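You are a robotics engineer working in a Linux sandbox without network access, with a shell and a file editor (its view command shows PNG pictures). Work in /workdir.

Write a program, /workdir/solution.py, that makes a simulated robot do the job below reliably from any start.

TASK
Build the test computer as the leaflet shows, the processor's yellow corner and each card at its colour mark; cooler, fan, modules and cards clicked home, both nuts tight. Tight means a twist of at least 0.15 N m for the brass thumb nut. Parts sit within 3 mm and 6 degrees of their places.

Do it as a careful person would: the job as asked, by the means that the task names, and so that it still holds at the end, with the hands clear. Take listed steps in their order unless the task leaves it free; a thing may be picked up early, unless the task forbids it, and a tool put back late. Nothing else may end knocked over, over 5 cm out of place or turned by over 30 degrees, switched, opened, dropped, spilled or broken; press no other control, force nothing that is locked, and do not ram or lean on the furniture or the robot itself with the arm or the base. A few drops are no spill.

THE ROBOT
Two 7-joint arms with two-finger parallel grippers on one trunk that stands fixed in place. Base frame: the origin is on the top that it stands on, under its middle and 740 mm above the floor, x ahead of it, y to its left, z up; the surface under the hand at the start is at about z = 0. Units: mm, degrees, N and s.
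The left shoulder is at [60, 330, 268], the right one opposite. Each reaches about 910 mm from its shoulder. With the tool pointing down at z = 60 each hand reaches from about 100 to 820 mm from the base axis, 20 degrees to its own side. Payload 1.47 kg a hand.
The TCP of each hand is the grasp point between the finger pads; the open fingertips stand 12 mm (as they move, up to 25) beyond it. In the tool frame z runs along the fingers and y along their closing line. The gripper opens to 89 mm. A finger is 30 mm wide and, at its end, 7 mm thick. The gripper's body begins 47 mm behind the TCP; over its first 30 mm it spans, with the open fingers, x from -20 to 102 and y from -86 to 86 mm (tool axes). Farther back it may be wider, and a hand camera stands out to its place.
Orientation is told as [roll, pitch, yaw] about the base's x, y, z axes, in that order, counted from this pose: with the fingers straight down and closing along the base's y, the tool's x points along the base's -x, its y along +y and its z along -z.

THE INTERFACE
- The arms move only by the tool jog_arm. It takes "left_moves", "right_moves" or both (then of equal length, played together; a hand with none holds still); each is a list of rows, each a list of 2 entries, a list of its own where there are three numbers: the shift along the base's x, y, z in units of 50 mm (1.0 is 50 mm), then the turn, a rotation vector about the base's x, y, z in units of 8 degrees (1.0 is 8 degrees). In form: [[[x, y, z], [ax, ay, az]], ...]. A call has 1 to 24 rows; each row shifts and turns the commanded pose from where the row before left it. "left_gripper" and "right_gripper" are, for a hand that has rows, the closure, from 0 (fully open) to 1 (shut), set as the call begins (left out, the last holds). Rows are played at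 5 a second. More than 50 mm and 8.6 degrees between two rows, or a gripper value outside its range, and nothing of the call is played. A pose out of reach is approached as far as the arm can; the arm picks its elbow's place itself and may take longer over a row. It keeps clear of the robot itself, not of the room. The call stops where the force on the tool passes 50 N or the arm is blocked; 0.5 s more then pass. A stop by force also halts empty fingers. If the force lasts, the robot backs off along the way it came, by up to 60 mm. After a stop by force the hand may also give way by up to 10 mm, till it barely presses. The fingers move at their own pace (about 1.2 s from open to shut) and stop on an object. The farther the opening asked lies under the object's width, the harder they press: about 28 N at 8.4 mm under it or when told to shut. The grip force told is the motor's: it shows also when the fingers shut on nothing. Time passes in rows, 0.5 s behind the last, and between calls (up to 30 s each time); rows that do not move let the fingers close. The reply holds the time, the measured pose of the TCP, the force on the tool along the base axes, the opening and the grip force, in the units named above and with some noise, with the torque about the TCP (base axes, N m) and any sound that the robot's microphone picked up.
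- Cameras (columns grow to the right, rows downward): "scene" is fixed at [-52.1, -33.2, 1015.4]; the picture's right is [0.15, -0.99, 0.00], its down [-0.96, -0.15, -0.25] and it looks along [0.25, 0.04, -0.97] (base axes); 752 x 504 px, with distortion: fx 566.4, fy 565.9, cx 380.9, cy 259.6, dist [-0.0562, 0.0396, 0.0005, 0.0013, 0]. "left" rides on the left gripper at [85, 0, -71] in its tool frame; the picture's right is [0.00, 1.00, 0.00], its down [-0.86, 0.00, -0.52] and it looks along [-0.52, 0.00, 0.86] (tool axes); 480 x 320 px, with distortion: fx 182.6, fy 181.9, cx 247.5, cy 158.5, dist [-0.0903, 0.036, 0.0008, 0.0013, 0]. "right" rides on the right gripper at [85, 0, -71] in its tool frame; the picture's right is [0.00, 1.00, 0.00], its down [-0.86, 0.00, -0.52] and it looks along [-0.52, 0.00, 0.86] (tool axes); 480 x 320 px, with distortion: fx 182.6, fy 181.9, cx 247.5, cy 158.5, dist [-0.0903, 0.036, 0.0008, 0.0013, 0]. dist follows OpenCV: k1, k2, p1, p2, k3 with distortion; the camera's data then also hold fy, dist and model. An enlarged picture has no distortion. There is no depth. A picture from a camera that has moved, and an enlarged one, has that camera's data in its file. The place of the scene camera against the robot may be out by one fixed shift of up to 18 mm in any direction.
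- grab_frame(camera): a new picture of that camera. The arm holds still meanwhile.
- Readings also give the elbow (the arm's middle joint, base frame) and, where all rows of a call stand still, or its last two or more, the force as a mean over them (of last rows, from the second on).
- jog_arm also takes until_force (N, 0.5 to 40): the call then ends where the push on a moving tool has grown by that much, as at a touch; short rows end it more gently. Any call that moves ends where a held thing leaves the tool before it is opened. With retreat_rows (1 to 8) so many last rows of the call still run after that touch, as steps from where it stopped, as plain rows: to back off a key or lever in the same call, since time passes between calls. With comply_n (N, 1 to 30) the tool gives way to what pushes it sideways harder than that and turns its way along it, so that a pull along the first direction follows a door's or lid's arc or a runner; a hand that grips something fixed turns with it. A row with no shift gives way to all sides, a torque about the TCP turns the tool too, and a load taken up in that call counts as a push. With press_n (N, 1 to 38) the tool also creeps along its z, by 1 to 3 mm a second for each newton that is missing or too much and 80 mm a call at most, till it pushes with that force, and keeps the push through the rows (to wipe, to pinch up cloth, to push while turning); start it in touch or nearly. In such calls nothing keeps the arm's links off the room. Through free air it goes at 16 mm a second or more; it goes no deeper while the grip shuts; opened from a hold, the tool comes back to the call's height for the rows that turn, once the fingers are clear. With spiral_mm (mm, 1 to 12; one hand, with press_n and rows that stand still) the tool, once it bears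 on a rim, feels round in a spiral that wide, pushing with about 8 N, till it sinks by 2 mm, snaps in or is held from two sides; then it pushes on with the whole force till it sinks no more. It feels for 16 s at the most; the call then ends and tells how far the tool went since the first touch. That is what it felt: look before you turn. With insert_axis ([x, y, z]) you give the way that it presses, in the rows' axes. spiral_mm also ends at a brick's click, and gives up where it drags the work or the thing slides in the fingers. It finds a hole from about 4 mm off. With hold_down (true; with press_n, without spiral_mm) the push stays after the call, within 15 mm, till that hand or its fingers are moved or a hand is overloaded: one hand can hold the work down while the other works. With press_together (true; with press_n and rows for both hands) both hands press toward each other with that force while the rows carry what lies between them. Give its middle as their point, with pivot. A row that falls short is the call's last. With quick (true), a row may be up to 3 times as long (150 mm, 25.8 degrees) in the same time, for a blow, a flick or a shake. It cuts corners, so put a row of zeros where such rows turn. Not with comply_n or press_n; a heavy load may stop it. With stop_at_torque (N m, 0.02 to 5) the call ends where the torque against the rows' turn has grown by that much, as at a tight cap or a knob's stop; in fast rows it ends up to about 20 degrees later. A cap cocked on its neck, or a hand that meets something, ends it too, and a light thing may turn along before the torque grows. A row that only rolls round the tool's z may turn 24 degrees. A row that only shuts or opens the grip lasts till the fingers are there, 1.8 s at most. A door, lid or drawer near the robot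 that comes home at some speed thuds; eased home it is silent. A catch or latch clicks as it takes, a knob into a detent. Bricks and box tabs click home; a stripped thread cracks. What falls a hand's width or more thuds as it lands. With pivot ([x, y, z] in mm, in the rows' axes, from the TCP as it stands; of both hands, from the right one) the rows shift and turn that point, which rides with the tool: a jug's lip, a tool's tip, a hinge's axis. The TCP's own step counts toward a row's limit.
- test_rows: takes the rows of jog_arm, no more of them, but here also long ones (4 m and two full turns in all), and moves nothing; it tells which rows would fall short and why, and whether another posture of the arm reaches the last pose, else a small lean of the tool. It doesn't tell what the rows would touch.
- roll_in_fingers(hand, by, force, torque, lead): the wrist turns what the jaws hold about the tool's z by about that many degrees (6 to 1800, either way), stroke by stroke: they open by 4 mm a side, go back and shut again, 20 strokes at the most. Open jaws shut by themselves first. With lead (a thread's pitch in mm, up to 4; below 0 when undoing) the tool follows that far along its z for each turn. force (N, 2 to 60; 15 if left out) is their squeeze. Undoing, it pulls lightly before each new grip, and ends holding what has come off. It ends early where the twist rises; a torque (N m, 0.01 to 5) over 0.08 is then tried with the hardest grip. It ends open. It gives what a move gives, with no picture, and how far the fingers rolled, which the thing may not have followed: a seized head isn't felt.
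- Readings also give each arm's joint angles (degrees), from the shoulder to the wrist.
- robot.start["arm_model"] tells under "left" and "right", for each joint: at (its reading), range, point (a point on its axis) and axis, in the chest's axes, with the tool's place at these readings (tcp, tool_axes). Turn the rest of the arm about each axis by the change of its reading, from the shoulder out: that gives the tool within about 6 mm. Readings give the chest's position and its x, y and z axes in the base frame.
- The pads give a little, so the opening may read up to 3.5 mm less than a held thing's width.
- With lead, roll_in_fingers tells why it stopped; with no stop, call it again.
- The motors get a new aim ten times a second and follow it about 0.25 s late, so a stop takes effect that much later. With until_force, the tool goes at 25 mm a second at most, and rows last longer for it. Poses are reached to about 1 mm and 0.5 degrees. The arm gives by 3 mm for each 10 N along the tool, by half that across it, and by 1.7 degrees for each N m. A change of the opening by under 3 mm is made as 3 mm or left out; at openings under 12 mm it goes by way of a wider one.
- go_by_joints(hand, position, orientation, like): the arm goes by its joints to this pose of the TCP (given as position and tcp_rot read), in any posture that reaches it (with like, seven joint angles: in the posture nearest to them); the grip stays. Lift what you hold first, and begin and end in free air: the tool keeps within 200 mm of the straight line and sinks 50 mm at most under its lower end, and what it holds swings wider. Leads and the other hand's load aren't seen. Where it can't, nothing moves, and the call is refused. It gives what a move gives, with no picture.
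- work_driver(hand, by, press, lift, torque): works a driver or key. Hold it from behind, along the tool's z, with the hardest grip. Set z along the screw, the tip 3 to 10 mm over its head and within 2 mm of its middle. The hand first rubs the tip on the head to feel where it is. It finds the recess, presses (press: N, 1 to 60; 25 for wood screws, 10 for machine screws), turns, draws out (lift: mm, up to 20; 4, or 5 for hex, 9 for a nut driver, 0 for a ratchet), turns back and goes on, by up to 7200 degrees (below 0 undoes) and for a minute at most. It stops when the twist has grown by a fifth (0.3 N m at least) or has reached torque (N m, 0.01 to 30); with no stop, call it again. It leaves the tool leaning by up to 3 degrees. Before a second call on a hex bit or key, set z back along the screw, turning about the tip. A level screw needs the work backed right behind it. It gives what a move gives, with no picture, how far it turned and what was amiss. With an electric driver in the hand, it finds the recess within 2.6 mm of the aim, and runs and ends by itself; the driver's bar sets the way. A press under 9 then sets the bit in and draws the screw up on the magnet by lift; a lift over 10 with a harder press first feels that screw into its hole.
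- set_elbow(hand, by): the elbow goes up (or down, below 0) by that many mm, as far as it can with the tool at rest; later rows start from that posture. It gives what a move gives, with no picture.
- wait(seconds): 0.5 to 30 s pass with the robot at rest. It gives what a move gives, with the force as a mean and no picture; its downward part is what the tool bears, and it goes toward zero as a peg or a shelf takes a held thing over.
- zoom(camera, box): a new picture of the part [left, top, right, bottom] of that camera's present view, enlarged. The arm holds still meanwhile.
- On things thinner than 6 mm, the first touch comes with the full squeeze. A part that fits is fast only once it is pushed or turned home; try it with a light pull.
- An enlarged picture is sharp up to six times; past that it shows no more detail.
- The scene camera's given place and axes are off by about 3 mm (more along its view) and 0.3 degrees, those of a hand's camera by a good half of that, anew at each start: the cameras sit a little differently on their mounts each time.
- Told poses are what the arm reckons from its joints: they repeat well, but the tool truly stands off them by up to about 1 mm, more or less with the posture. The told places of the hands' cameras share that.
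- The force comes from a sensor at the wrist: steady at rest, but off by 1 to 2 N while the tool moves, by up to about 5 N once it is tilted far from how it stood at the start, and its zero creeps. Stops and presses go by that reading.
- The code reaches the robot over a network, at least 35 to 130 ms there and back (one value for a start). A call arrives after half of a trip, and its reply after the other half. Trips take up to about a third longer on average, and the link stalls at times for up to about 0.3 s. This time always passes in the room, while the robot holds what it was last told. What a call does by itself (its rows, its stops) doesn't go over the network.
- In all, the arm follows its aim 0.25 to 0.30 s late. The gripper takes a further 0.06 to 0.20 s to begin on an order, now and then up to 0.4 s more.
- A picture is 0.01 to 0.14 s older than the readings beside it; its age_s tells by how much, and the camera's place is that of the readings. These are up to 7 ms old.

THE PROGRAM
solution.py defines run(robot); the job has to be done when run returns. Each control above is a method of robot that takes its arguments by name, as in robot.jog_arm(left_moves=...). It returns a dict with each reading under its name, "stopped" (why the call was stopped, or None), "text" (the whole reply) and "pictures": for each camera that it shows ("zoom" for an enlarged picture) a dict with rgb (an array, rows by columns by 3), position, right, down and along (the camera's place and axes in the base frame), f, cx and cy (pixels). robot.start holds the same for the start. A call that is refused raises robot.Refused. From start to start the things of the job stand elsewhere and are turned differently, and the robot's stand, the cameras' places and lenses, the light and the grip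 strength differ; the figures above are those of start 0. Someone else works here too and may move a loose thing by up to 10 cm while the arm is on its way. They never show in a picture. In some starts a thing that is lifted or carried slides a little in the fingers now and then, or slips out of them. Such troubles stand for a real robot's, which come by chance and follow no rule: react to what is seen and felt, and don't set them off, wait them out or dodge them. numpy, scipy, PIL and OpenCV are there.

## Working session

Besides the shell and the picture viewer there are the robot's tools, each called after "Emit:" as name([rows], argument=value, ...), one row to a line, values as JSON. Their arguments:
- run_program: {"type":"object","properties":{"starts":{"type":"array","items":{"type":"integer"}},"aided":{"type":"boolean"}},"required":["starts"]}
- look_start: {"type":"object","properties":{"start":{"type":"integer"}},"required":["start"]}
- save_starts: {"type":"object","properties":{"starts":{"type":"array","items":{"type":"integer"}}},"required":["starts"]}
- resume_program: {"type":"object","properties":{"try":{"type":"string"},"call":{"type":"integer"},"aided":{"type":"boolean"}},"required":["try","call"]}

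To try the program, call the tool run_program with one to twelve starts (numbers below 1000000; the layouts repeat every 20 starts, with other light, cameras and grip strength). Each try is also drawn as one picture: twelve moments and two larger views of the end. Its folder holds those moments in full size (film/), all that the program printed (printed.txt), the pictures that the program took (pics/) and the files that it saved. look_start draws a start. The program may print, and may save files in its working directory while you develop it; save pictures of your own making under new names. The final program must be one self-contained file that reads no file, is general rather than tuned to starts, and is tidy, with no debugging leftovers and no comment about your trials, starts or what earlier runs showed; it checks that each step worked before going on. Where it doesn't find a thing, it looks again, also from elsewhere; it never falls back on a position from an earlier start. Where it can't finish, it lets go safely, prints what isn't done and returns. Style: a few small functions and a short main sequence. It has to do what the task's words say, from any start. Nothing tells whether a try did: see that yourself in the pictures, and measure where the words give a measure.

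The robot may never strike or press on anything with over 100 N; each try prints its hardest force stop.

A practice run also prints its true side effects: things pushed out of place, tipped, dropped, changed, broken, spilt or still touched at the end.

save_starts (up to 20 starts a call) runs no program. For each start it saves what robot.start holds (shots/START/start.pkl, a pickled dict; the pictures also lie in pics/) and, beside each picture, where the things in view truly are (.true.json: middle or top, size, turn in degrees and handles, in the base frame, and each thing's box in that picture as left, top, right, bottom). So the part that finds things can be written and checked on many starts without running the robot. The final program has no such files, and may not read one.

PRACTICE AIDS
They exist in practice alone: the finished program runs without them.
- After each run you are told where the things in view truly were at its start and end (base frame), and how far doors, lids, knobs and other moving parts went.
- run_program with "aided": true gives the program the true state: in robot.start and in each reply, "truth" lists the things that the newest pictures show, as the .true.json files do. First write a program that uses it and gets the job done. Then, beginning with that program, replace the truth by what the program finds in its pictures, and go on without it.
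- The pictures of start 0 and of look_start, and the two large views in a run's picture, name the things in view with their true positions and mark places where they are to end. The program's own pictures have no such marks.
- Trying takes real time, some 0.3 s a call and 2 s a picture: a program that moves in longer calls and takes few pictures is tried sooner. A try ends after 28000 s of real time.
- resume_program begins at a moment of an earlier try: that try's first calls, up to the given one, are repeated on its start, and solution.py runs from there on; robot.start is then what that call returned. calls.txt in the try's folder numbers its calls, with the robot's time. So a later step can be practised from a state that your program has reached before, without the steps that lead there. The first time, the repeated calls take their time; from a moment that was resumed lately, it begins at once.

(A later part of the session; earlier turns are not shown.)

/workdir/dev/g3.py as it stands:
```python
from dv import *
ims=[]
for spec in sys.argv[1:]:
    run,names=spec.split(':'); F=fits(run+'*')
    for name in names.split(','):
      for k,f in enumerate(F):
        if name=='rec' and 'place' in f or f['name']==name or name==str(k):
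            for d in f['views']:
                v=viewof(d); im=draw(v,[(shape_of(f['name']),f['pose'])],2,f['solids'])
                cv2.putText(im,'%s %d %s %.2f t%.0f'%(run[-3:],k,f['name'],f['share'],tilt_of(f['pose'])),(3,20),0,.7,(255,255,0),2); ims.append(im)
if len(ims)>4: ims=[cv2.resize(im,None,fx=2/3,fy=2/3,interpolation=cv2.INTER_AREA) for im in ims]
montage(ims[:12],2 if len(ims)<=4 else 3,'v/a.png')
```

```bash
cd /workdir; export PYTHONPATH=$PYTHONPATH:dev; for s in 229 243 226 253 251; do echo "=== $s"; grep -v "^  #\|^  fit#" runs/059_start$s/printed.txt | cut -c1-150 | head -60; done; grep -B8 "left hand met" runs/059_start243/printed.txt | cut -c1-200;  grep -B14 "no hand can get" runs/059_start229/printed.txt | cut -c1-200
```

```text
=== 229
== - start call 0
  rec#43 NUT 0.91 x1 [ 422. -395.   18.] tilt 8
  rec#44 NUT 0.84 x1 [ 292. -425.   16.] tilt 3
  * surveyed s27 []
== 0 processor call 27
  * pick right tilt 0.0 tool tilt 0.0 mid [-0.    0.   18.72]
  * seat 15.0 0.0
  * touch 7.01
  * check [-0.93 -0.27 -2.02] 1.27 -0.1
processor: no hand can get at it
  * surveyed s91 []
  * check [ 0.38 -0.26 -1.39] 0.21 -0.18
== 1 cooler call 101
  * pick right tilt 0.01 tool tilt 0.01 mid [-0.    0.   11.51]
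  * seat 27.71 180.0
  * DROP t0.5
cooler: dropped on purpose
  rec#88 COOLER 0.32 x1 [ 387. -139.   27.] tilt 11
  rec#89 COOLER 0.10 x1 [ 433. -312.   49.] tilt 91
  rec#90 COOLER 0.46 x1 [ 387. -139.   25.] tilt 20
  * surveyed s145 []
  rec#91 COOLER 0.41 x2 [ 384. -137.   23.] tilt 20
  * pick right tilt 20.33 tool tilt 20.33 mid [-0.    0.   11.51]
  * seat 28.24 0.0
  * touch 9.89
  * pressed [ 0.35 -0.11 -4.29] [-0.2 -1.1 15.1]
  * touch 9.19
  * pressed [ 0.35 -0.21 -4.39] [-1.8 -1.7 14.6]
  * touch 11.09
  * pressed [ 0.24 -0.01 -4.29] [-0.3 -1.3 12.5]
  * touch 10.49
  * pressed [ 0.74  0.1  -4.3 ] [ 0.2  0.  13.1]
  * touch 4.69
  * pressed [ 1.04  0.2  -4.4 ] [ 1.3 -0.2 13.2]
  * touch 10.89
  * pressed [ 0.85 -0.2  -4.1 ] [-1.3 -1.1 13.8]
  * touch 11.39
  * pressed [ -1.59  -1.24 -11.28] [-1.8 -2.4 13.9]
  * touch 11.39
  * pressed [ -2.21   0.15 -11.27] [-2.5 -5.7 14.8]
  * touch 11.39
  * pressed [ -0.35   2.88 -11.29] [-2.1 -2.6 19.4]
  * touch 9.99
  * pressed [ 0.64  0.3  -4.09] [ 2.4 -1.7 13.3]
  * touch 7.89
  * pressed [ 0.74  0.6  -4.1 ] [ 1.5 -0.3 18.4]
  * touch 9.69
  * pressed [ 1.04  0.4  -4.1 ] [-2.9  2.7 15.2]
  * touch 10.69
  * pressed [ 1.15 -0.2  -4.2 ] [ 0.4 -0.3 13.3]
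  * press 0 [ 1.15 -0.3  -4.3 ]
  * seat 28.96 180.0
  * touch 1.57
  * press 1 [ 0.02  0.45 -0.07]
RESULT built real 603 cpu 104 zoo 91/53 go_ 34/35 jog 204/210 wai 7/4                                                                                 
=== 243
== - start call 0
  rec#44 NUT 0.34 x1 [ 296. -331.   16.] tilt 2
  rec#45 NUT 0.83 x1 [ 364. -360.   18.] tilt 51
  rec#46 NUT 0.33 x1 [ 296. -331.   16.] tilt 2
  rec#47 NUT 0.01 x1 [ 102. -371.   20.] tilt 62
  rec#48 NUT 0.00 x1 [ 457. -158.   30.] tilt 91
  * surveyed s30 []
== 0 processor call 30
  * pick right tilt 0.0 tool tilt 0.0 mid [-0.    0.   18.72]
  * seat 15.0 0.0
  * DROP t0.3
processor: dropped on purpose
  rec#65 PROCESSOR 0.02 x1 [ 320. -128.   41.] tilt 73
  rec#66 PROCESSOR 0.00 x1 [ 330. -193.   32.] tilt 160
  rec#67 PROCESSOR 0.63 x1 [ 422. -145.    6.] tilt 163
  * surveyed s73 []
  rec#68 PROCESSOR 0.61 x2 [ 422. -147.    8.] tilt 164
  * pick right tilt 163.95 tool tilt 5.59 mid [24.2   0.   19.03]
  * edge [0.24 0.36 1.72] [ 0.  -0.7  1.1]
  * lay [440.    92.89  25.94] tool tilt 65.0 part tilt 99.7 margin 26.43
  rec#71 PROCESSOR 0.65 x2 [435. 140.   5.] tilt 179
  * pick left tilt 178.78 tool tilt 30.14 mid [32.35 -0.   12.15]
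  * edge [0.83 0.15 1.82] [0.3 0.8 0.7]
  * lay [440.    95.98  25.94] tool tilt 65.0 part tilt 86.07 margin 18.01
  rec#74 PROCESSOR 0.22 x2 [435. 102.  14.] tilt 172
  rec#75 PROCESSOR 0.30 x2 [436. 101.  12.] tilt 6
  * pick left tilt 0.0 tool tilt 0.0 mid [-0.    0.   18.72]
  * edge [ 0.17 -0.4   1.52] [-0.6  1.4  3.5]
  * seat 15.0 0.0
processor: the left hand met something
  rec#96 PROCESSOR 0.68 x1 [204.   7.  28.] tilt 6
  * surveyed s195 []
  * check [-0.61 12.08  2.22] 2.39 1.2
  * push right [ 6.84 15.66 -0.  ] tool tilt 0.0 z 5.06
  * pushed [3.5 8.  0.2]
  * check [-0.86  2.45  0.52] 3.54 0.32
  * push right [ 2.99  6.83 -0.  ] tool tilt 0.01 z 6.04
  * pushed [ 0.2  0.8 -0.3]
  * check [ 0.13 -0.11 -0.5 ] 2.46 0.53
  * push right [ 2.01  4.58 -0.  ] tool tilt 0.01 z 5.03
  * pushed [1.5 3.4 0.8]
  * check [-0.34 -0.1  -0.73] 0.59 -0.06
RESULT built real 613 cpu 163 zoo 104/62 go_ 49/55 jog 98/96 wai 7/3                                                                                  
=== 226
== - start call 0
  rec#43 NUT 0.37 x1 [ 252. -287.   15.] tilt 2
  rec#44 NUT 0.83 x1 [ 197. -286.   17.] tilt 5
  * surveyed s26 []
== 0 processor call 26
  * pick right tilt 0.0 tool tilt 0.0 mid [-0.    0.   18.72]
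  * seat 15.0 0.0
  * DROP t0.7
processor: dropped on purpose
  rec#61 PROCESSOR 0.01 x1 [281. -54.  14.] tilt 8
  rec#62 PROCESSOR 0.00 x1 [ 285. -155.   34.] tilt 148
  rec#63 PROCESSOR 0.59 x1 [309. -23.  15.] tilt 15
  * surveyed s69 []
  rec#64 PROCESSOR 0.81 x2 [307. -21.  11.] tilt 14
  * pick right tilt 13.57 tool tilt 13.57 mid [-0.    0.   20.72]
  * edge [-0.73  0.29  1.3 ] [-0.4  0.6  0.6]
processor: the fingers missed it
  rec#81 PROCESSOR 0.58 x1 [314. -29.  18.] tilt 14
  * surveyed s120 []
  rec#82 PROCESSOR 0.67 x2 [312. -26.  11.] tilt 15
  * pick right tilt 14.66 tool tilt 14.66 mid [-0.    0.   20.72]
  * edge [-0.2   0.1   0.83] [-0.8  0.6  1.1]
  * seat 15.0 0.0
  * touch 2.95
  * check [-0.14 -0.17  0.21] 0.25 0.01
RESULT built real 414 cpu 98 zoo 83/45 go_ 28/30 jog 66/53 wai 7/3                                                                                    
=== 253
== - start call 0
  rec#43 NUT 0.47 x1 [ 223. -274.   16.] tilt 0
  rec#44 NUT 0.89 x1 [ 168. -265.   16.] tilt 0
  * surveyed s26 []
== 0 processor call 26
  * pick right tilt 0.0 tool tilt 0.0 mid [-0.    0.   18.72]
  * seat 15.0 0.0
  * DROP t0.5
processor: dropped on purpose
  rec#61 PROCESSOR 0.03 x1 [268. -22.  37.] tilt 34
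  rec#62 PROCESSOR 0.00 x1 [ 276. -147.   35.] tilt 151
  rec#63 PROCESSOR 0.56 x1 [227.  -1.  23.] tilt 1
  * surveyed s72 []
  rec#64 PROCESSOR 0.78 x2 [228.   0.  25.] tilt 1
  * pick left tilt 0.0 tool tilt 0.0 mid [-0.    0.   20.72]
  * seat 15.0 0.0
  * touch 2.72
  * check [-0.01  0.24 -0.29] 0.44 -0.1
RESULT built real 352 cpu 79 zoo 60/36 go_ 20/24 jog 46/44 wai 5/2                                                                                    
=== 251
== - start call 0
  rec#44 NUT 0.15 x1 [ 302. -327.   16.] tilt 14
  rec#45 NUT 0.66 x1 [ 258. -365.   20.] tilt 88
  rec#46 NUT 0.18 x1 [ 308. -331.   24.] tilt 33
  * surveyed s29 []
== 0 processor call 29
  * pick right tilt 0.01 tool tilt 0.01 mid [-0.    0.   18.72]
  * seat 15.0 0.0
  * touch 5.88
  * check [-0.11 -0.25  0.06] 0.66 0.09
== 1 cooler call 66
  * pick right tilt 0.0 tool tilt 0.0 mid [-0.    0.   11.51]
  * DROP l120
cooler: dropped on purpose
  rec#75 COOLER 0.35 x1 [ 401. -209.   41.] tilt 1
  rec#76 COOLER 0.40 x1 [ 401. -208.   40.] tilt 1
  * surveyed s112 []
  rec#77 COOLER 0.66 x2 [ 400. -206.   35.] tilt 1
  * pick right tilt 0.0 tool tilt 10.0 mid [ 1.52  0.   13.9 ]
  * seat 35.0 180.0
  * touch 5.8
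  * pressed [ 0.91  0.78 -3.1 ] [-1.   3.1 -0.9]
  * press 1 [ 0.47  0.88 -0.13]
== 2 fan call 160
  * pick right tilt 0.04 tool tilt 0.04 mid [-0.    0.   18.32]
  * DROP l100
fan: dropped on purpose
  rec#102 FAN 0.58 x1 [ 332. -266.   29.] tilt 5
  * surveyed s202 []
  rec#103 FAN 0.56 x2 [ 329. -265.   20.] tilt 1
  * pick right tilt 0.0 tool tilt 0.0 mid [-0.    0.   18.32]
  * seat 35.0 0.0
  * touch 1.43
  * press 1 [-0.4  -0.25  0.27]
RESULT built real 526 cpu 120 zoo 98/55 go_ 40/40 jog 106/101 wai 8/4                                                                                 
  #164 366s jog l  p[197.9, -4.6, 167.5] r[-0.1, 0.2, -23.7] F[0.2, 0.9, 0.2] g44.7/26  
  #166 368s jog l  p[218.0, 41.3, 167.8] r[-0.1, 0.2, -23.7] F[0.1, 0.6, 0.1] g44.7/25  
  fit#78 CHASSIS 0.79 [-4.49 -0.5  -0.31  0.    0.01  0.22]
  fit#79 PROCESSOR 0.58 [-0.34  0.    0.5  -0.01  1.23 -0.  ]
  fit#80 PROCESSOR 0.66 [-1.26 -0.02  1.42 -0.01  0.53  0.  ]
  fit#81 PROCESSOR 0.68 [-1.78 -0.02  1.94 -0.01  0.08  0.01]
  #169 370s jog l  p[201.5, 17.9, 168.0] r[0.1, -0.5, -23.6] F[0.6, 0.9, 0.2] g44.7/25  
  #170 375s jog l {'force': 8} p[201.8, 18.5, 70.6] r[0.2, -0.4, -23.6] F[0.3, 0.8, 0.5] g27.3/1  stopped in row 4 (left hand): the held thing left the tool; the commanded pose is now the measured one
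processor: the left hand met something
  #57 87s jog r {'force': 6} p[214.9, -15.0, 51.6] r[-0.5, 0.7, -89.6] F[0.2, -0.2, 0.1] g44.8/27  
  #58 88s jog r  p[214.7, -15.0, 51.5] r[0.2, 0.9, -89.1] F[0.3, 0.0, -0.1] g44.8/27  
  #59 90s jog r {'force': 4} p[215.0, -14.4, 50.7] r[0.1, 0.9, -89.1] F[0.1, -0.4, 1.0] g44.8/27  stopped in row 3 (right hand): the force on the tool changed by as much as was asked; the commanded po
  * touch 7.01
  #60 91s jog r  p[215.0, -14.4, 50.7] r[0.1, 0.9, -89.1] F[0.2, -0.1, 0.5] g44.8/27  
  #61 92s jog r {'gripper': 0.4} p[214.4, -15.7, 50.6] r[0.1, 0.9, -89.1] F[0.0, -0.1, 0.4] g52.8/0  
  #62 94s jog r  p[214.4, -15.7, 70.9] r[0.1, 0.9, -89.1] F[0.3, 0.0, 0.2] g52.8/0  
  #63 96s jog r  p[215.2, -16.0, 168.5] r[0.1, 0.9, -89.1] F[0.4, -0.3, 0.3] g52.8/0  
  #64 98s jog r {'gripper': 0.0} p[214.3, -15.6, 168.2] r[0.1, 0.9, -89.1] F[0.1, -0.1, 0.3] g88.9/0  
  #65 100s jog r  p[190.9, -15.9, 168.3] r[0.2, 0.9, -89.1] F[0.1, -0.4, 0.2] g88.9/0  
  #68 101s jog r  p[240.1, -15.3, 168.0] r[0.1, 0.9, -89.1] F[0.3, -0.3, 0.3] g88.9/0  
  fit#55 CHASSIS 0.94 [-0.25 -0.04 -0.04 -0.    0.    0.01]
  fit#56 PROCESSOR 0.69 [ 0.29 -0.87 -2.02 -1.27  0.04 -0.1 ]
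  * check [-0.93 -0.27 -2.02] 1.27 -0.1
processor: no hand can get at it
```

```bash
cd /workdir; export PYTHONPATH=$PYTHONPATH:dev; awk '/rec#75/,/left hand met/' runs/059_start243/printed.txt | cut -c1-190 | tail -24; python3 dev/g3.py 059_start243:77,81 059_start229:56
```

```text
  #151 341s jog l {'gripper': 0.38} p[436.9, 100.2, 168.4] r[-0.1, 0.0, 179.1] F[0.2, 0.6, 0.5] g54.9/0  
  fit#76 PROCESSOR 0.66 [ 5.65 -3.54 -0.06  0.   -0.01  1.09]
  #153 347s jog l {'force': 8} p[442.2, 96.3, 45.1] r[-0.1, -0.1, -179.9] F[0.5, 0.7, 0.4] g54.9/0  
  fit#77 PROCESSOR 0.57 [-0.18 -0.31 -3.08  0.09 -0.28 -0.03]
  #155 349s jog l {'force': 8} p[442.4, 96.5, 42.1] r[-0.1, -0.1, -179.9] F[0.2, 0.7, 0.5] g54.9/0  
  #156 350s jog l {'force': 6} p[442.3, 96.5, 28.6] r[-0.1, -0.1, -179.9] F[0.3, 0.8, 0.5] g54.9/0  
  #157 352s jog l {'force': 4} p[442.9, 96.7, 22.5] r[0.0, -0.1, -179.9] F[-0.6, 1.4, 3.5] g54.9/0  
  * edge [ 0.17 -0.4   1.52] [-0.6  1.4  3.5]
  #158 353s jog l  p[442.9, 96.7, 22.5] r[0.0, -0.1, -179.9] F[-0.6, 1.4, 3.6] g54.9/0  
  #159 356s jog l {'gripper': 1.0} p[443.2, 96.5, 24.1] r[0.2, 0.0, -179.9] F[0.2, 0.7, 5.5] g44.7/26  
  #160 358s jog l  p[442.4, 96.8, 41.7] r[0.2, 0.0, -179.9] F[0.4, 0.6, 0.0] g44.7/26  
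  #161 360s jog l  p[443.2, 97.2, 167.9] r[0.0, -0.1, -179.9] F[0.2, 0.5, 0.1] g44.7/26  
  * seat 15.0 0.0
  #162 363s go_ l  p[318.3, 31.1, 167.7] r[3.0, 2.3, 78.1] F[0.1, 1.0, 0.4] g44.7/25 [68, -10, -20, 137, 0, 53, -54] 
  #163 365s go_ l  p[208.2, 18.6, 167.7] r[-0.1, 0.2, -23.8] F[0.6, 0.9, 0.0] g44.7/25 [64, -20, 0, 147, 0, 53, -140] 
  #164 366s jog l  p[197.9, -4.6, 167.5] r[-0.1, 0.2, -23.7] F[0.2, 0.9, 0.2] g44.7/26  
  #166 368s jog l  p[218.0, 41.3, 167.8] r[-0.1, 0.2, -23.7] F[0.1, 0.6, 0.1] g44.7/25  
  fit#78 CHASSIS 0.79 [-4.49 -0.5  -0.31  0.    0.01  0.22]
  fit#79 PROCESSOR 0.58 [-0.34  0.    0.5  -0.01  1.23 -0.  ]
  fit#80 PROCESSOR 0.66 [-1.26 -0.02  1.42 -0.01  0.53  0.  ]
  fit#81 PROCESSOR 0.68 [-1.78 -0.02  1.94 -0.01  0.08  0.01]
  #169 370s jog l  p[201.5, 17.9, 168.0] r[0.1, -0.5, -23.6] F[0.6, 0.9, 0.2] g44.7/25  
  #170 375s jog l {'force': 8} p[201.8, 18.5, 70.6] r[0.2, -0.4, -23.6] F[0.3, 0.8, 0.5] g27.3/1  stopped in row 4 (left hand): the held thing left the tool; the commanded pose is now the me
processor: the left hand met something
```

View /workdir/v/a.png

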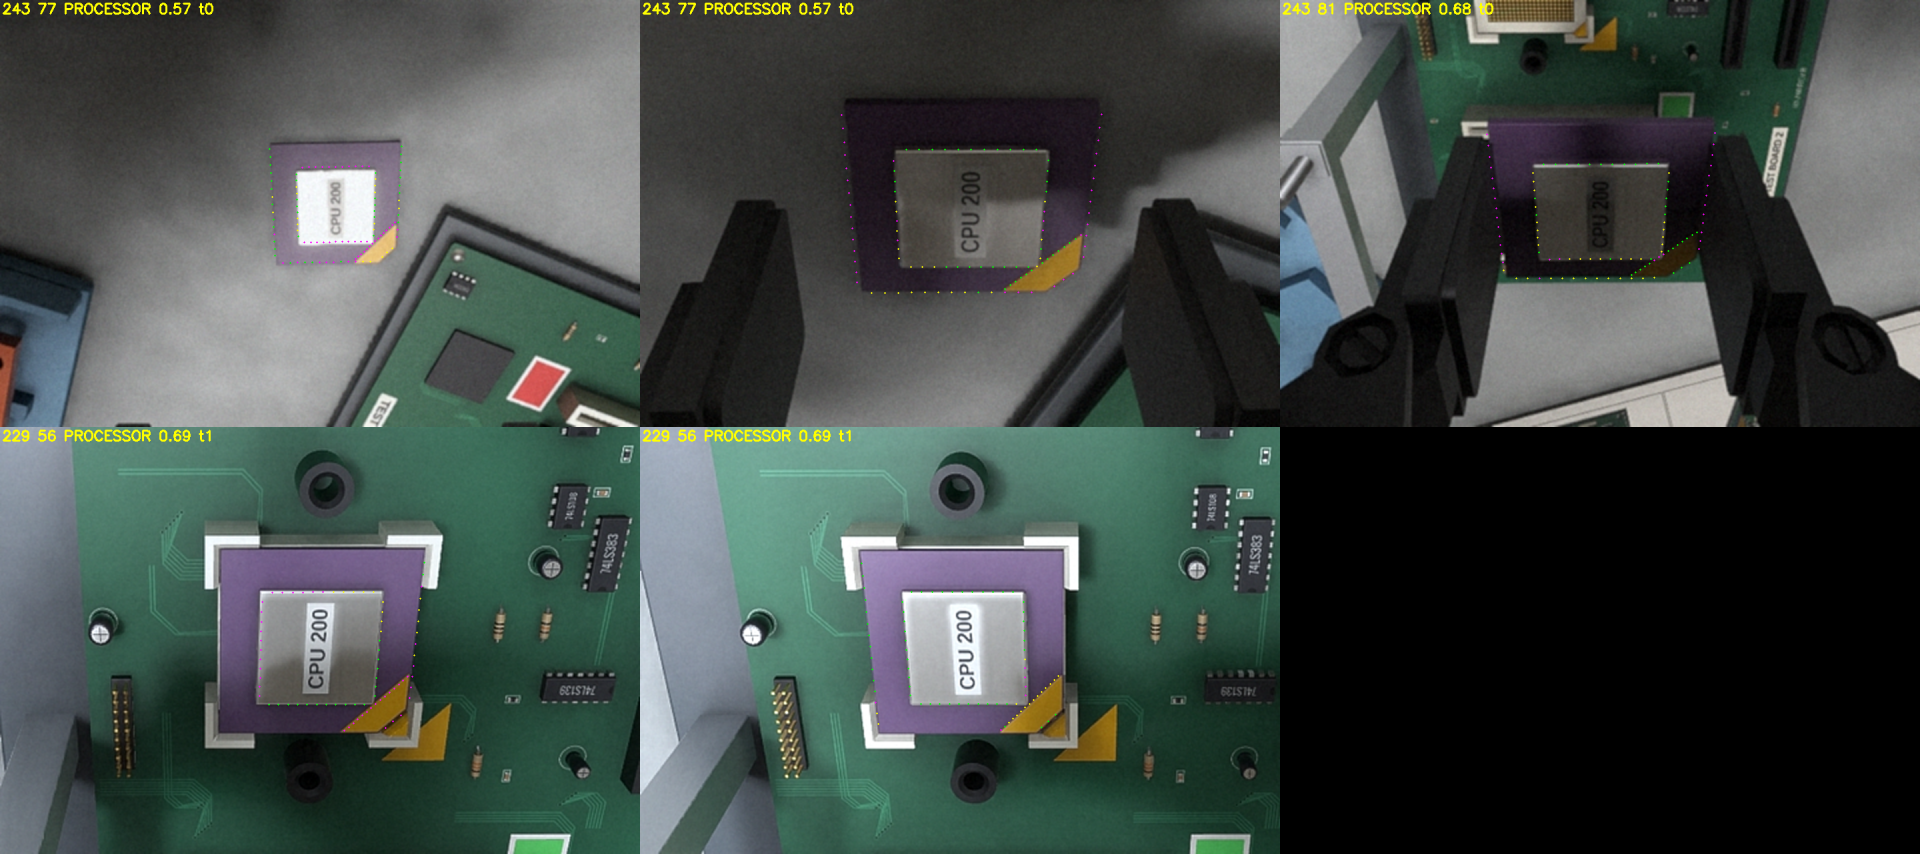

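```bash
cd /workdir; wc -l src/*
```

```text
   114 src/a_geometry.py
   177 src/b_shapes.py
   140 src/c_arm.py
   221 src/d_vision.py
   264 src/e_motion.py
   179 src/f_room.py
   325 src/g_finding.py
   295 src/h_taking.py
   202 src/i_fitting.py
    77 src/j_main.py
  1994 total
```

```bash
cd /workdir; cat src/a_geometry* src/b_shapes*
```

```text
"""Builds the test computer in the leaflet's order. Lengths are in mm, angles in degrees."""
import itertools
from collections import namedtuple
from dataclasses import dataclass
from functools import cache
from operator import itemgetter

import cv2
import numpy as np
from scipy.linalg import eigh
from scipy.ndimage import gaussian_filter, gaussian_filter1d
from scipy.spatial.transform import Rotation


class Trouble(Exception):
    """A step did not work."""


# ---------------------------------------------------------------- geometry

def frame(place=(0, 0, 0), turn=(0, 0, 0)):
    """A 4x4 pose from a position and a rotation vector."""
    pose = np.eye(4)
    pose[:3, :3] = Rotation.from_rotvec(np.array(turn, float), degrees=True).as_matrix()
    pose[:3, 3] = place
    return pose


def upright(x, y, z, yaw=0):
    return frame((x, y, z), (0, 0, yaw))


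def raised(pose, height):
    return frame((0, 0, height)) @ pose


def backed(tool, distance):
    """The tool drawn back, as nearly upward as the plane of its pads allows."""
    return frame(distance * unit(UP - tool[2, 1] * tool[:3, 1])) @ tool


def apply(pose, points):
    return np.asarray(points, float) @ pose[:3, :3].T + pose[:3, 3]


def turn_between(start, end):
    return Rotation.from_matrix(end[:3, :3] @ start[:3, :3].T).as_rotvec(degrees=True)


def yaw_of(pose):
    return np.degrees(np.arctan2(pose[1, 0], pose[0, 0]))


def tilt_of(pose):
    return np.degrees(np.arccos(np.clip(pose[2, 2], -1, 1)))


def alike(first, second):
    return np.linalg.norm((first - second)[:3, 3]) < 12 and np.linalg.norm(turn_between(first, second)) < 25


def unit(vectors):
    return vectors / np.maximum(np.linalg.norm(vectors, axis=-1, keepdims=True), 1e-9)


def box(x, y, z):
    """A box from its three spans, as a row of middle and half sizes."""
    spans = np.array([x, y, z], float)
    return np.r_[spans.mean(1), np.abs(spans[:, 1] - spans[:, 0]) / 2]


def skin(boxes, step):
    """Points spread over the faces of boxes."""
    points = []
    for row in boxes:
        axes = [np.linspace(-1, 1, int(np.ceil(2 * half / step)) + 1) for half in row[3:]]
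        grid = np.stack(np.meshgrid(*axes), -1).reshape(-1, 3)
        points.append(row[:3] + row[3:] * grid[np.abs(grid).max(1) == 1])
    return np.concatenate(points)


def distance_to(solids, points):
    """Signed distance from each point to the nearest of solids, a list of (pose, boxes)."""
    nearest = np.full(points.shape[:-1], 1e3)
    for pose, boxes in solids:
        out = np.abs(apply(inv(pose), points)[..., None, :] - boxes[:, :3]) - boxes[:, 3:]
        distance = np.linalg.norm(np.maximum(out, 0), axis=-1) + np.minimum(out.max(-1), 0)
        nearest = np.minimum(nearest, distance.min(-1))
    return nearest


def near(solids, point, reach):
    """Those boxes of the solids that come within reach of the point."""
    kept = [(pose, boxes[(np.abs(apply(inv(pose), point) - boxes[:, :3]) - boxes[:, 3:]).max(1) < reach])
            for pose, boxes in solids]
    return [solid for solid in kept if len(solid[1])]


def hidden_by(solids, eye, points):
    """Which points the solids hide from an eye."""
    hidden = np.zeros(len(points), bool)
    for pose, boxes in solids:
        origin = apply(inv(pose), eye) - boxes[:, :3]
        ray = (points - eye) @ pose[:3, :3]
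        ray = np.where(np.abs(ray) < 1e-9, 1e-9, ray)[:, None]
        half = np.maximum(boxes[:, 3:] - 0.3, 0.05)
        ends = np.stack([(-half - origin) / ray, (half - origin) / ray])
        enter, leave = ends.min(0).max(-1), ends.max(0).min(-1)
        hidden |= ((enter < leave) & (enter < 1) & (enter > 0)).any(1)
    return hidden


inv, by_worth, random = np.linalg.inv, itemgetter(0), np.random.default_rng(0)
UP, DOWN = np.array([0., 0, 1]), frame(turn=(0, 180, 0))    # a direction, and the tool's pose as it points down


# ---------------------------------------------------------------- shapes

NO_FACE = np.zeros(3)


def edge(start, end, faces=(UP, NO_FACE), sign=0, pitch=3):
    """Samples of an edge: point, direction, the faces to its left and right, and +1 if the left one is brighter.

    An edge counts where just one of its two faces is turned to the camera, so one with a single face is a marking;
    the shorter that face's normal, the more squarely it has to be seen.
    """
    start, end = np.array(start, float), np.array(end, float)
    count = max(round(np.linalg.norm(end - start) / pitch), 2)
    return np.array([[*point, *unit(end - start), *faces[0], *faces[1], sign]
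                     for point in np.linspace(start, end, count + 2)[1:-1]])


def rectangle(x, y, half_x, half_y):
    return np.array([(-1, -1), (1, -1), (1, 1), (-1, 1)]) * (half_x, half_y) + (x, y)


def circle(x, y, radius, sides=12):
    angles = np.arange(sides) * 2 * np.pi / sides
    return np.c_[np.cos(angles), np.sin(angles)] * radius * (1 + 4.4 / sides ** 2) + (x, y)


def marking(corners, z, sign, pitch=3):
    """The border of a flat patch that is brighter (+1) or darker (-1) than what is round it."""
    return np.concatenate([edge((*a, z), (*b, z), sign=sign, pitch=pitch)
                           for a, b in zip(corners, np.roll(corners, -1, 0))])


def brows(corners, z, pitch=3):
    """The edges where the top of an upright prism meets its visible, darker sides."""
    return np.concatenate([edge((*a, z), (*b, z), (np.cross(unit(np.r_[b - a, 0]), UP), NO_FACE), 1, pitch)
                           for a, b in zip(corners, np.roll(corners, -1, 0))])


def outline(corners, low, high, sign=0, pitch=3, foot=True, top=True):
    """The silhouette of an upright prism: that of its top, and that of its sides and foot."""
    following = np.roll(corners, -1, 0)
    sides = np.cross(unit(np.c_[following - corners, np.zeros(len(corners))]), UP)
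    edges = []
    for k, (a, b) in enumerate(zip(corners, following)):
        if top:
            edges.append(edge((*a, high), (*b, high), (UP, sides[k]), sign, pitch))
        if foot:
            edges.append(edge((*a, low), (*b, low), (sides[k], -UP), sign, pitch))
            edges.append(edge((*a, low), (*a, high), (sides[k - 1], sides[k]), sign, pitch))
    return np.concatenate(edges)


def turned(edges, pose):
    return np.c_[apply(pose, edges[:, :3]), (edges[:, 3:12].reshape(-1, 3) @ pose[:3, :3].T).reshape(-1, 9), edges[:, 12]]


def underside(corners, z, sign=0, pitch=3):
    """A marking that shows from below."""
    return turned(marking(corners[::-1] * (1, -1), -z, sign, pitch), frame(turn=(180, 0, 0)))


def block(x, y, half_x, half_y, low, high):
    return box((x - half_x, x + half_x), (y - half_y, y + half_y), (low, high))


class Shape:
    def __init__(self, boxes, edges):
        self.boxes, self.edges = np.array(boxes), np.concatenate(edges)
        self.skin = skin(self.boxes, 8)
        self.hull = np.r_[self.skin, self.edges[:, :3]]
        self.middle = (self.skin.min(0) + self.skin.max(0)) / 2
        self.radius = np.linalg.norm(self.skin - self.middle, axis=1).max()
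        self.span = max(self.radius, 33)    # a closer picture shows more than the shape knows of


SOCKET, REGULATOR_SLOT = (55.8, 25.25), (121.95, 25.25)
MEMORY_SLOTS = (69.85, -61.9), (69.85, -85.95)
CARD_SLOTS = (-95.4, 15.25), (-54.72, 15.25), (-14.05, 15.25)
CARD_SEATS = [(x, 20.75, 90.5) for x, _ in CARD_SLOTS]
POSTS = (20.3, 25.25), (91.3, 25.25)
STUDS = (-120.6, 90.7), (23.5, 90.7)
MARKS = [rectangle(x, -39.85, 11.15, 8.13) for x, _ in CARD_SLOTS]

CHASSIS = Shape(
    [block(0, 0, 142, 105, 0, 8), block(0, -10, 138, 90, 8, 15), block(*SOCKET, 22.9, 22.9, 15, 24),
     block(*REGULATOR_SLOT, 4.3, 33.7, 15, 24.2), block(-48.5, 91.2, 79.4, 6.9, 90, 96.7)]
    + [block(*slot, 55.75, 4.2, 15, 23.1) for slot in MEMORY_SLOTS]
    + [block(x, 15.25, 4.65, 44, 15, 29) for x in np.linspace(-95.4, -14.05, 5)]
    + [block(*post, 5.5, 5.5, 15, 28.2) for post in POSTS]
    + [block(*np.add(SOCKET, 24.7 * side), *26.5 - 24.7 * abs(side), 15, 27) for side in np.r_[np.eye(2), -np.eye(2)]]
    + [block(*stud, half, half, 8, top) for stud in STUDS for half, top in ((7, 98.5), (2.2, 118))],
    [marking(mark, 14.92, 1, 4) for mark in MARKS]
    + [marking(rectangle(-45.3, -91.8, 22.1, 3.6), 14.92, 1, 5),
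       marking(np.array([(19.8, -10.7), (36.2, -10.7), (19.8, 5.7)]), 14.92, 1),
       marking(rectangle(*SOCKET, 18.05, 18.05), 24, -1, 4),
       outline(rectangle(-92.5, -69.9, 13.45, 13.45), 15, 16.3, 0, 6, False),
       outline(rectangle(0, -10, 138, 90), 8, 15, 0, 12, False), outline(rectangle(0, 0, 142, 105), 0, 7.7, 0, 12),
       outline(rectangle(*REGULATOR_SLOT, 4.3, 33.7), 15, 24.25, 0, 4, False),
       outline(rectangle(-48.5, 91.2, 79.4, 6.9), 90, 96.7, 0, 6, False)]
    + [outline(rectangle(*slot, 55.75, 4.17), 15, 23.1, 0, 5, False) for slot in MEMORY_SLOTS]
    + [outline(rectangle(*slot, 4.65, 44.05), 15, 29, 1, 5, False) for slot in CARD_SLOTS])
STUD = Shape([block(0, 0, 2, 2, -20, 0)],
             [outline(circle(0, 0, 2.95), -11, -2, 0, 1.5, top=False), marking(circle(0, 0, 2, 10), 0, 0)])


def tray(depth, rests):
    """A holder with its back wall and its rests, each given by middle, half sizes and height."""
    rests = [(0, depth - 2.7, 95, 1.7, 28)] + rests
    return Shape([block(0, 0, 95, depth, 0, 10)] + [block(*rest[:4], 10, rest[4]) for rest in rests],
                 [outline(rectangle(0, 0, 95, depth), 0, 10, 0, 6), outline(rectangle(*rests[0][:4]), 10, 28, 0, 8, False)]
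                 + [brows(rectangle(*rest[:4]), rest[4], 5) for rest in rests])


CHIP_HOLDER = tray(110, [(-60, -10, 17, 17, 20), (-45, 62, 22, 22, 21), (12, -10, 15, 15, 14), (70, 58, 3.9, 34, 17.5),
                         (-35, -66, 55.5, 3.9, 16), (-35, -98, 55.5, 3.9, 16)])
CARD_HOLDER = tray(100, [(x, -14, 4.8, 44.4, 21.6) for x in (-75, -30, 15)] + [(70, y, 13, 4, 19) for y in (-48, 42)])

PROCESSOR = Shape(
    [block(0, 0, 22.5, 22.5, 0, 2.6), block(0, 0, 13.7, 13.7, 2.6, 4.6)],
    [outline(np.array([(-22.5, -15.6), (-15.6, -22.5), (22.5, -22.5), (22.5, 22.5), (-22.5, 22.5)]), 0, 2.6, 0, 3, False),
     underside(rectangle(0, 0, 22.5, 22.5), 0),
     marking(rectangle(0, 0, 13.7, 13.7), 4.6, 1, 2.5), edge((-6.4, -22.5, 2.6), (-22.5, -6.4, 2.6), sign=1, pitch=1.5)])


def heat_sink():
    """Eleven fins on a plate, with a push pin in a tab at either end and four pins for the fan."""
    plate, fins, pins = rectangle(0, 0, 25.8, 26), range(-25, 26, 5), (-35.5, 35.5)
    tabs = outline(rectangle(0, 0, 40.5, 5.75), 0, 3.4, 0, 2)
    edges = [outline(plate, 0, 30, 0, 4, top=False), underside(plate, 0, 0, 5), tabs[np.abs(tabs[:, 0]) > 26]]
    for side, pin in zip((-1, 1), pins):
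        rim = np.array([(0.78, -26, 5), (0.78, -26, 30), (0.78, 26, 30), (0.78, 26, 5)]) * (side, side, 1)
        edges += [edge(start + (x, 0, 0), end + (x, 0, 0), (face, NO_FACE), 1, 12)
                  for x in fins for start, end, face in zip(rim, rim[1:], ((0, -side, 0), UP, (0, side, 0)))]
        edges += [edge(*rim[1:3] + (25 * side, 0, 0), (UP, (side, 0, 0)), 0, 4),
                  outline(circle(pin, 0, 3.5, 8), 3.4, 7.6, 0, 3, False)]
    return Shape([block(0, 0, 25.8, 26, 0, 5), block(0, 0, 40.5, 5.75, 0, 3.4)]
                 + [block(x, 0, 0.78, 26, 5, 30) for x in fins] + [block(x, 0, 2.4, 2.4, -9, 7.6) for x in pins]
                 + [block(*pin, 1, 1, 30, 37) for pin in rectangle(0, 0, 20, 20)], edges)


COOLER = heat_sink()
FAN = Shape(
    [block(0, 0, 25, 25, 0, 12)],
    [outline(np.array([(-22, -25), (22, -25), (25, -22), (25, 22), (22, 25), (-22, 25), (-25, 22), (-25, -22)]),
             0.9, 12, -1), marking(circle(0, 0, 9.55, 20), 12, 1)])


def board(half, height, tongue, notch, foot, boxes, chips=(), bracket=()):
    """A circuit board that runs along y and hangs from its top edge, with a notched, gilt tongue between two y."""
    first, last = tongue
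    corners = np.array([(half, 0), (-half, 0), (-half, -height), (first, -height), (first, -foot), (notch - 2, -foot),
                        (notch - 2, -height), (notch + 2, -height), (notch + 2, -foot), (last, -foot),
                        (last, -height), (half, -height)])
    gilt = [edge(*((y, -height - 0.2, 0.8 * side) for y in tongue[::-side]), (side * UP, NO_FACE), 1, 2) for side in (-1, 1)]
    dark = [edge((*a, 1.8 * side), (*b, 1.8 * side), (0.35 * side * UP, NO_FACE), 0, 4)
            for chip in chips for a, b in zip(chip, np.roll(chip, -1, 0)) for side in (-1, 1)]
    flat = np.concatenate([outline(corners, -0.8, 0.8, 0, 2), *gilt, *dark])
    return Shape([block(0, 0, 0.8, half, -height, 0), box((-0.8, 0.8), tongue, (-foot, -height)), *boxes],
                 [turned(flat, frame(turn=np.full(3, 120 / 3 ** 0.5))), *bracket])


REGULATOR = board(33, 36.4, (-30, 30), 14.5, 42, [block(-5, 0, 4.2, 30, -33, -17)])
MEMORY = board(54, 25, (-52, 52), 0, 31, [block(0, 0, 1.8, 50, -22.6, -10.6)],
               chips=[rectangle(y, -16.6, 4.8, 6) for y in np.linspace(-44.8, 44.8, 8)])
CARD = board(60, 62, (-45.5, 34), 13.7, 70,
             [block(5, 0, 4, 58, -60, -20), block(6.7, 60.7, 9, 0.5, -62, 6.5), block(6.7, 66.3, 9, 6, 5.5, 6.5)],
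             bracket=[marking(rectangle(6.7, 66.3, 9, 6), 6.5, 0, 2),
                      outline(rectangle(6.7, 60.7, 9, 0.5), -62, 5, top=False)])
BAR = Shape(
    [block(0, 0, 81, 7, 0, 8)],
    [outline(rectangle(0, 0, 81, 7), 0, 8, 0, 4)] + [marking(circle(x, 0, 3.75, 10), 8, 0) for x in (-72, 72)])
NUT = Shape(
    [block(0, 0, 10.4, 6, 5, 15), block(0, 0, 6, 10.4, 5, 15), block(0, 0, 4.9, 4.9, 0, 5)],
    [outline(circle(0, 0, 11.7, 24), 5.6, 14.6), outline(circle(0, 0, 7), 0, 4, top=False),
     marking(circle(0, 0, 3.25), 15, -1), underside(circle(0, 0, 3.25), 0, -1), underside(circle(0, 0, 7), 0)])
```

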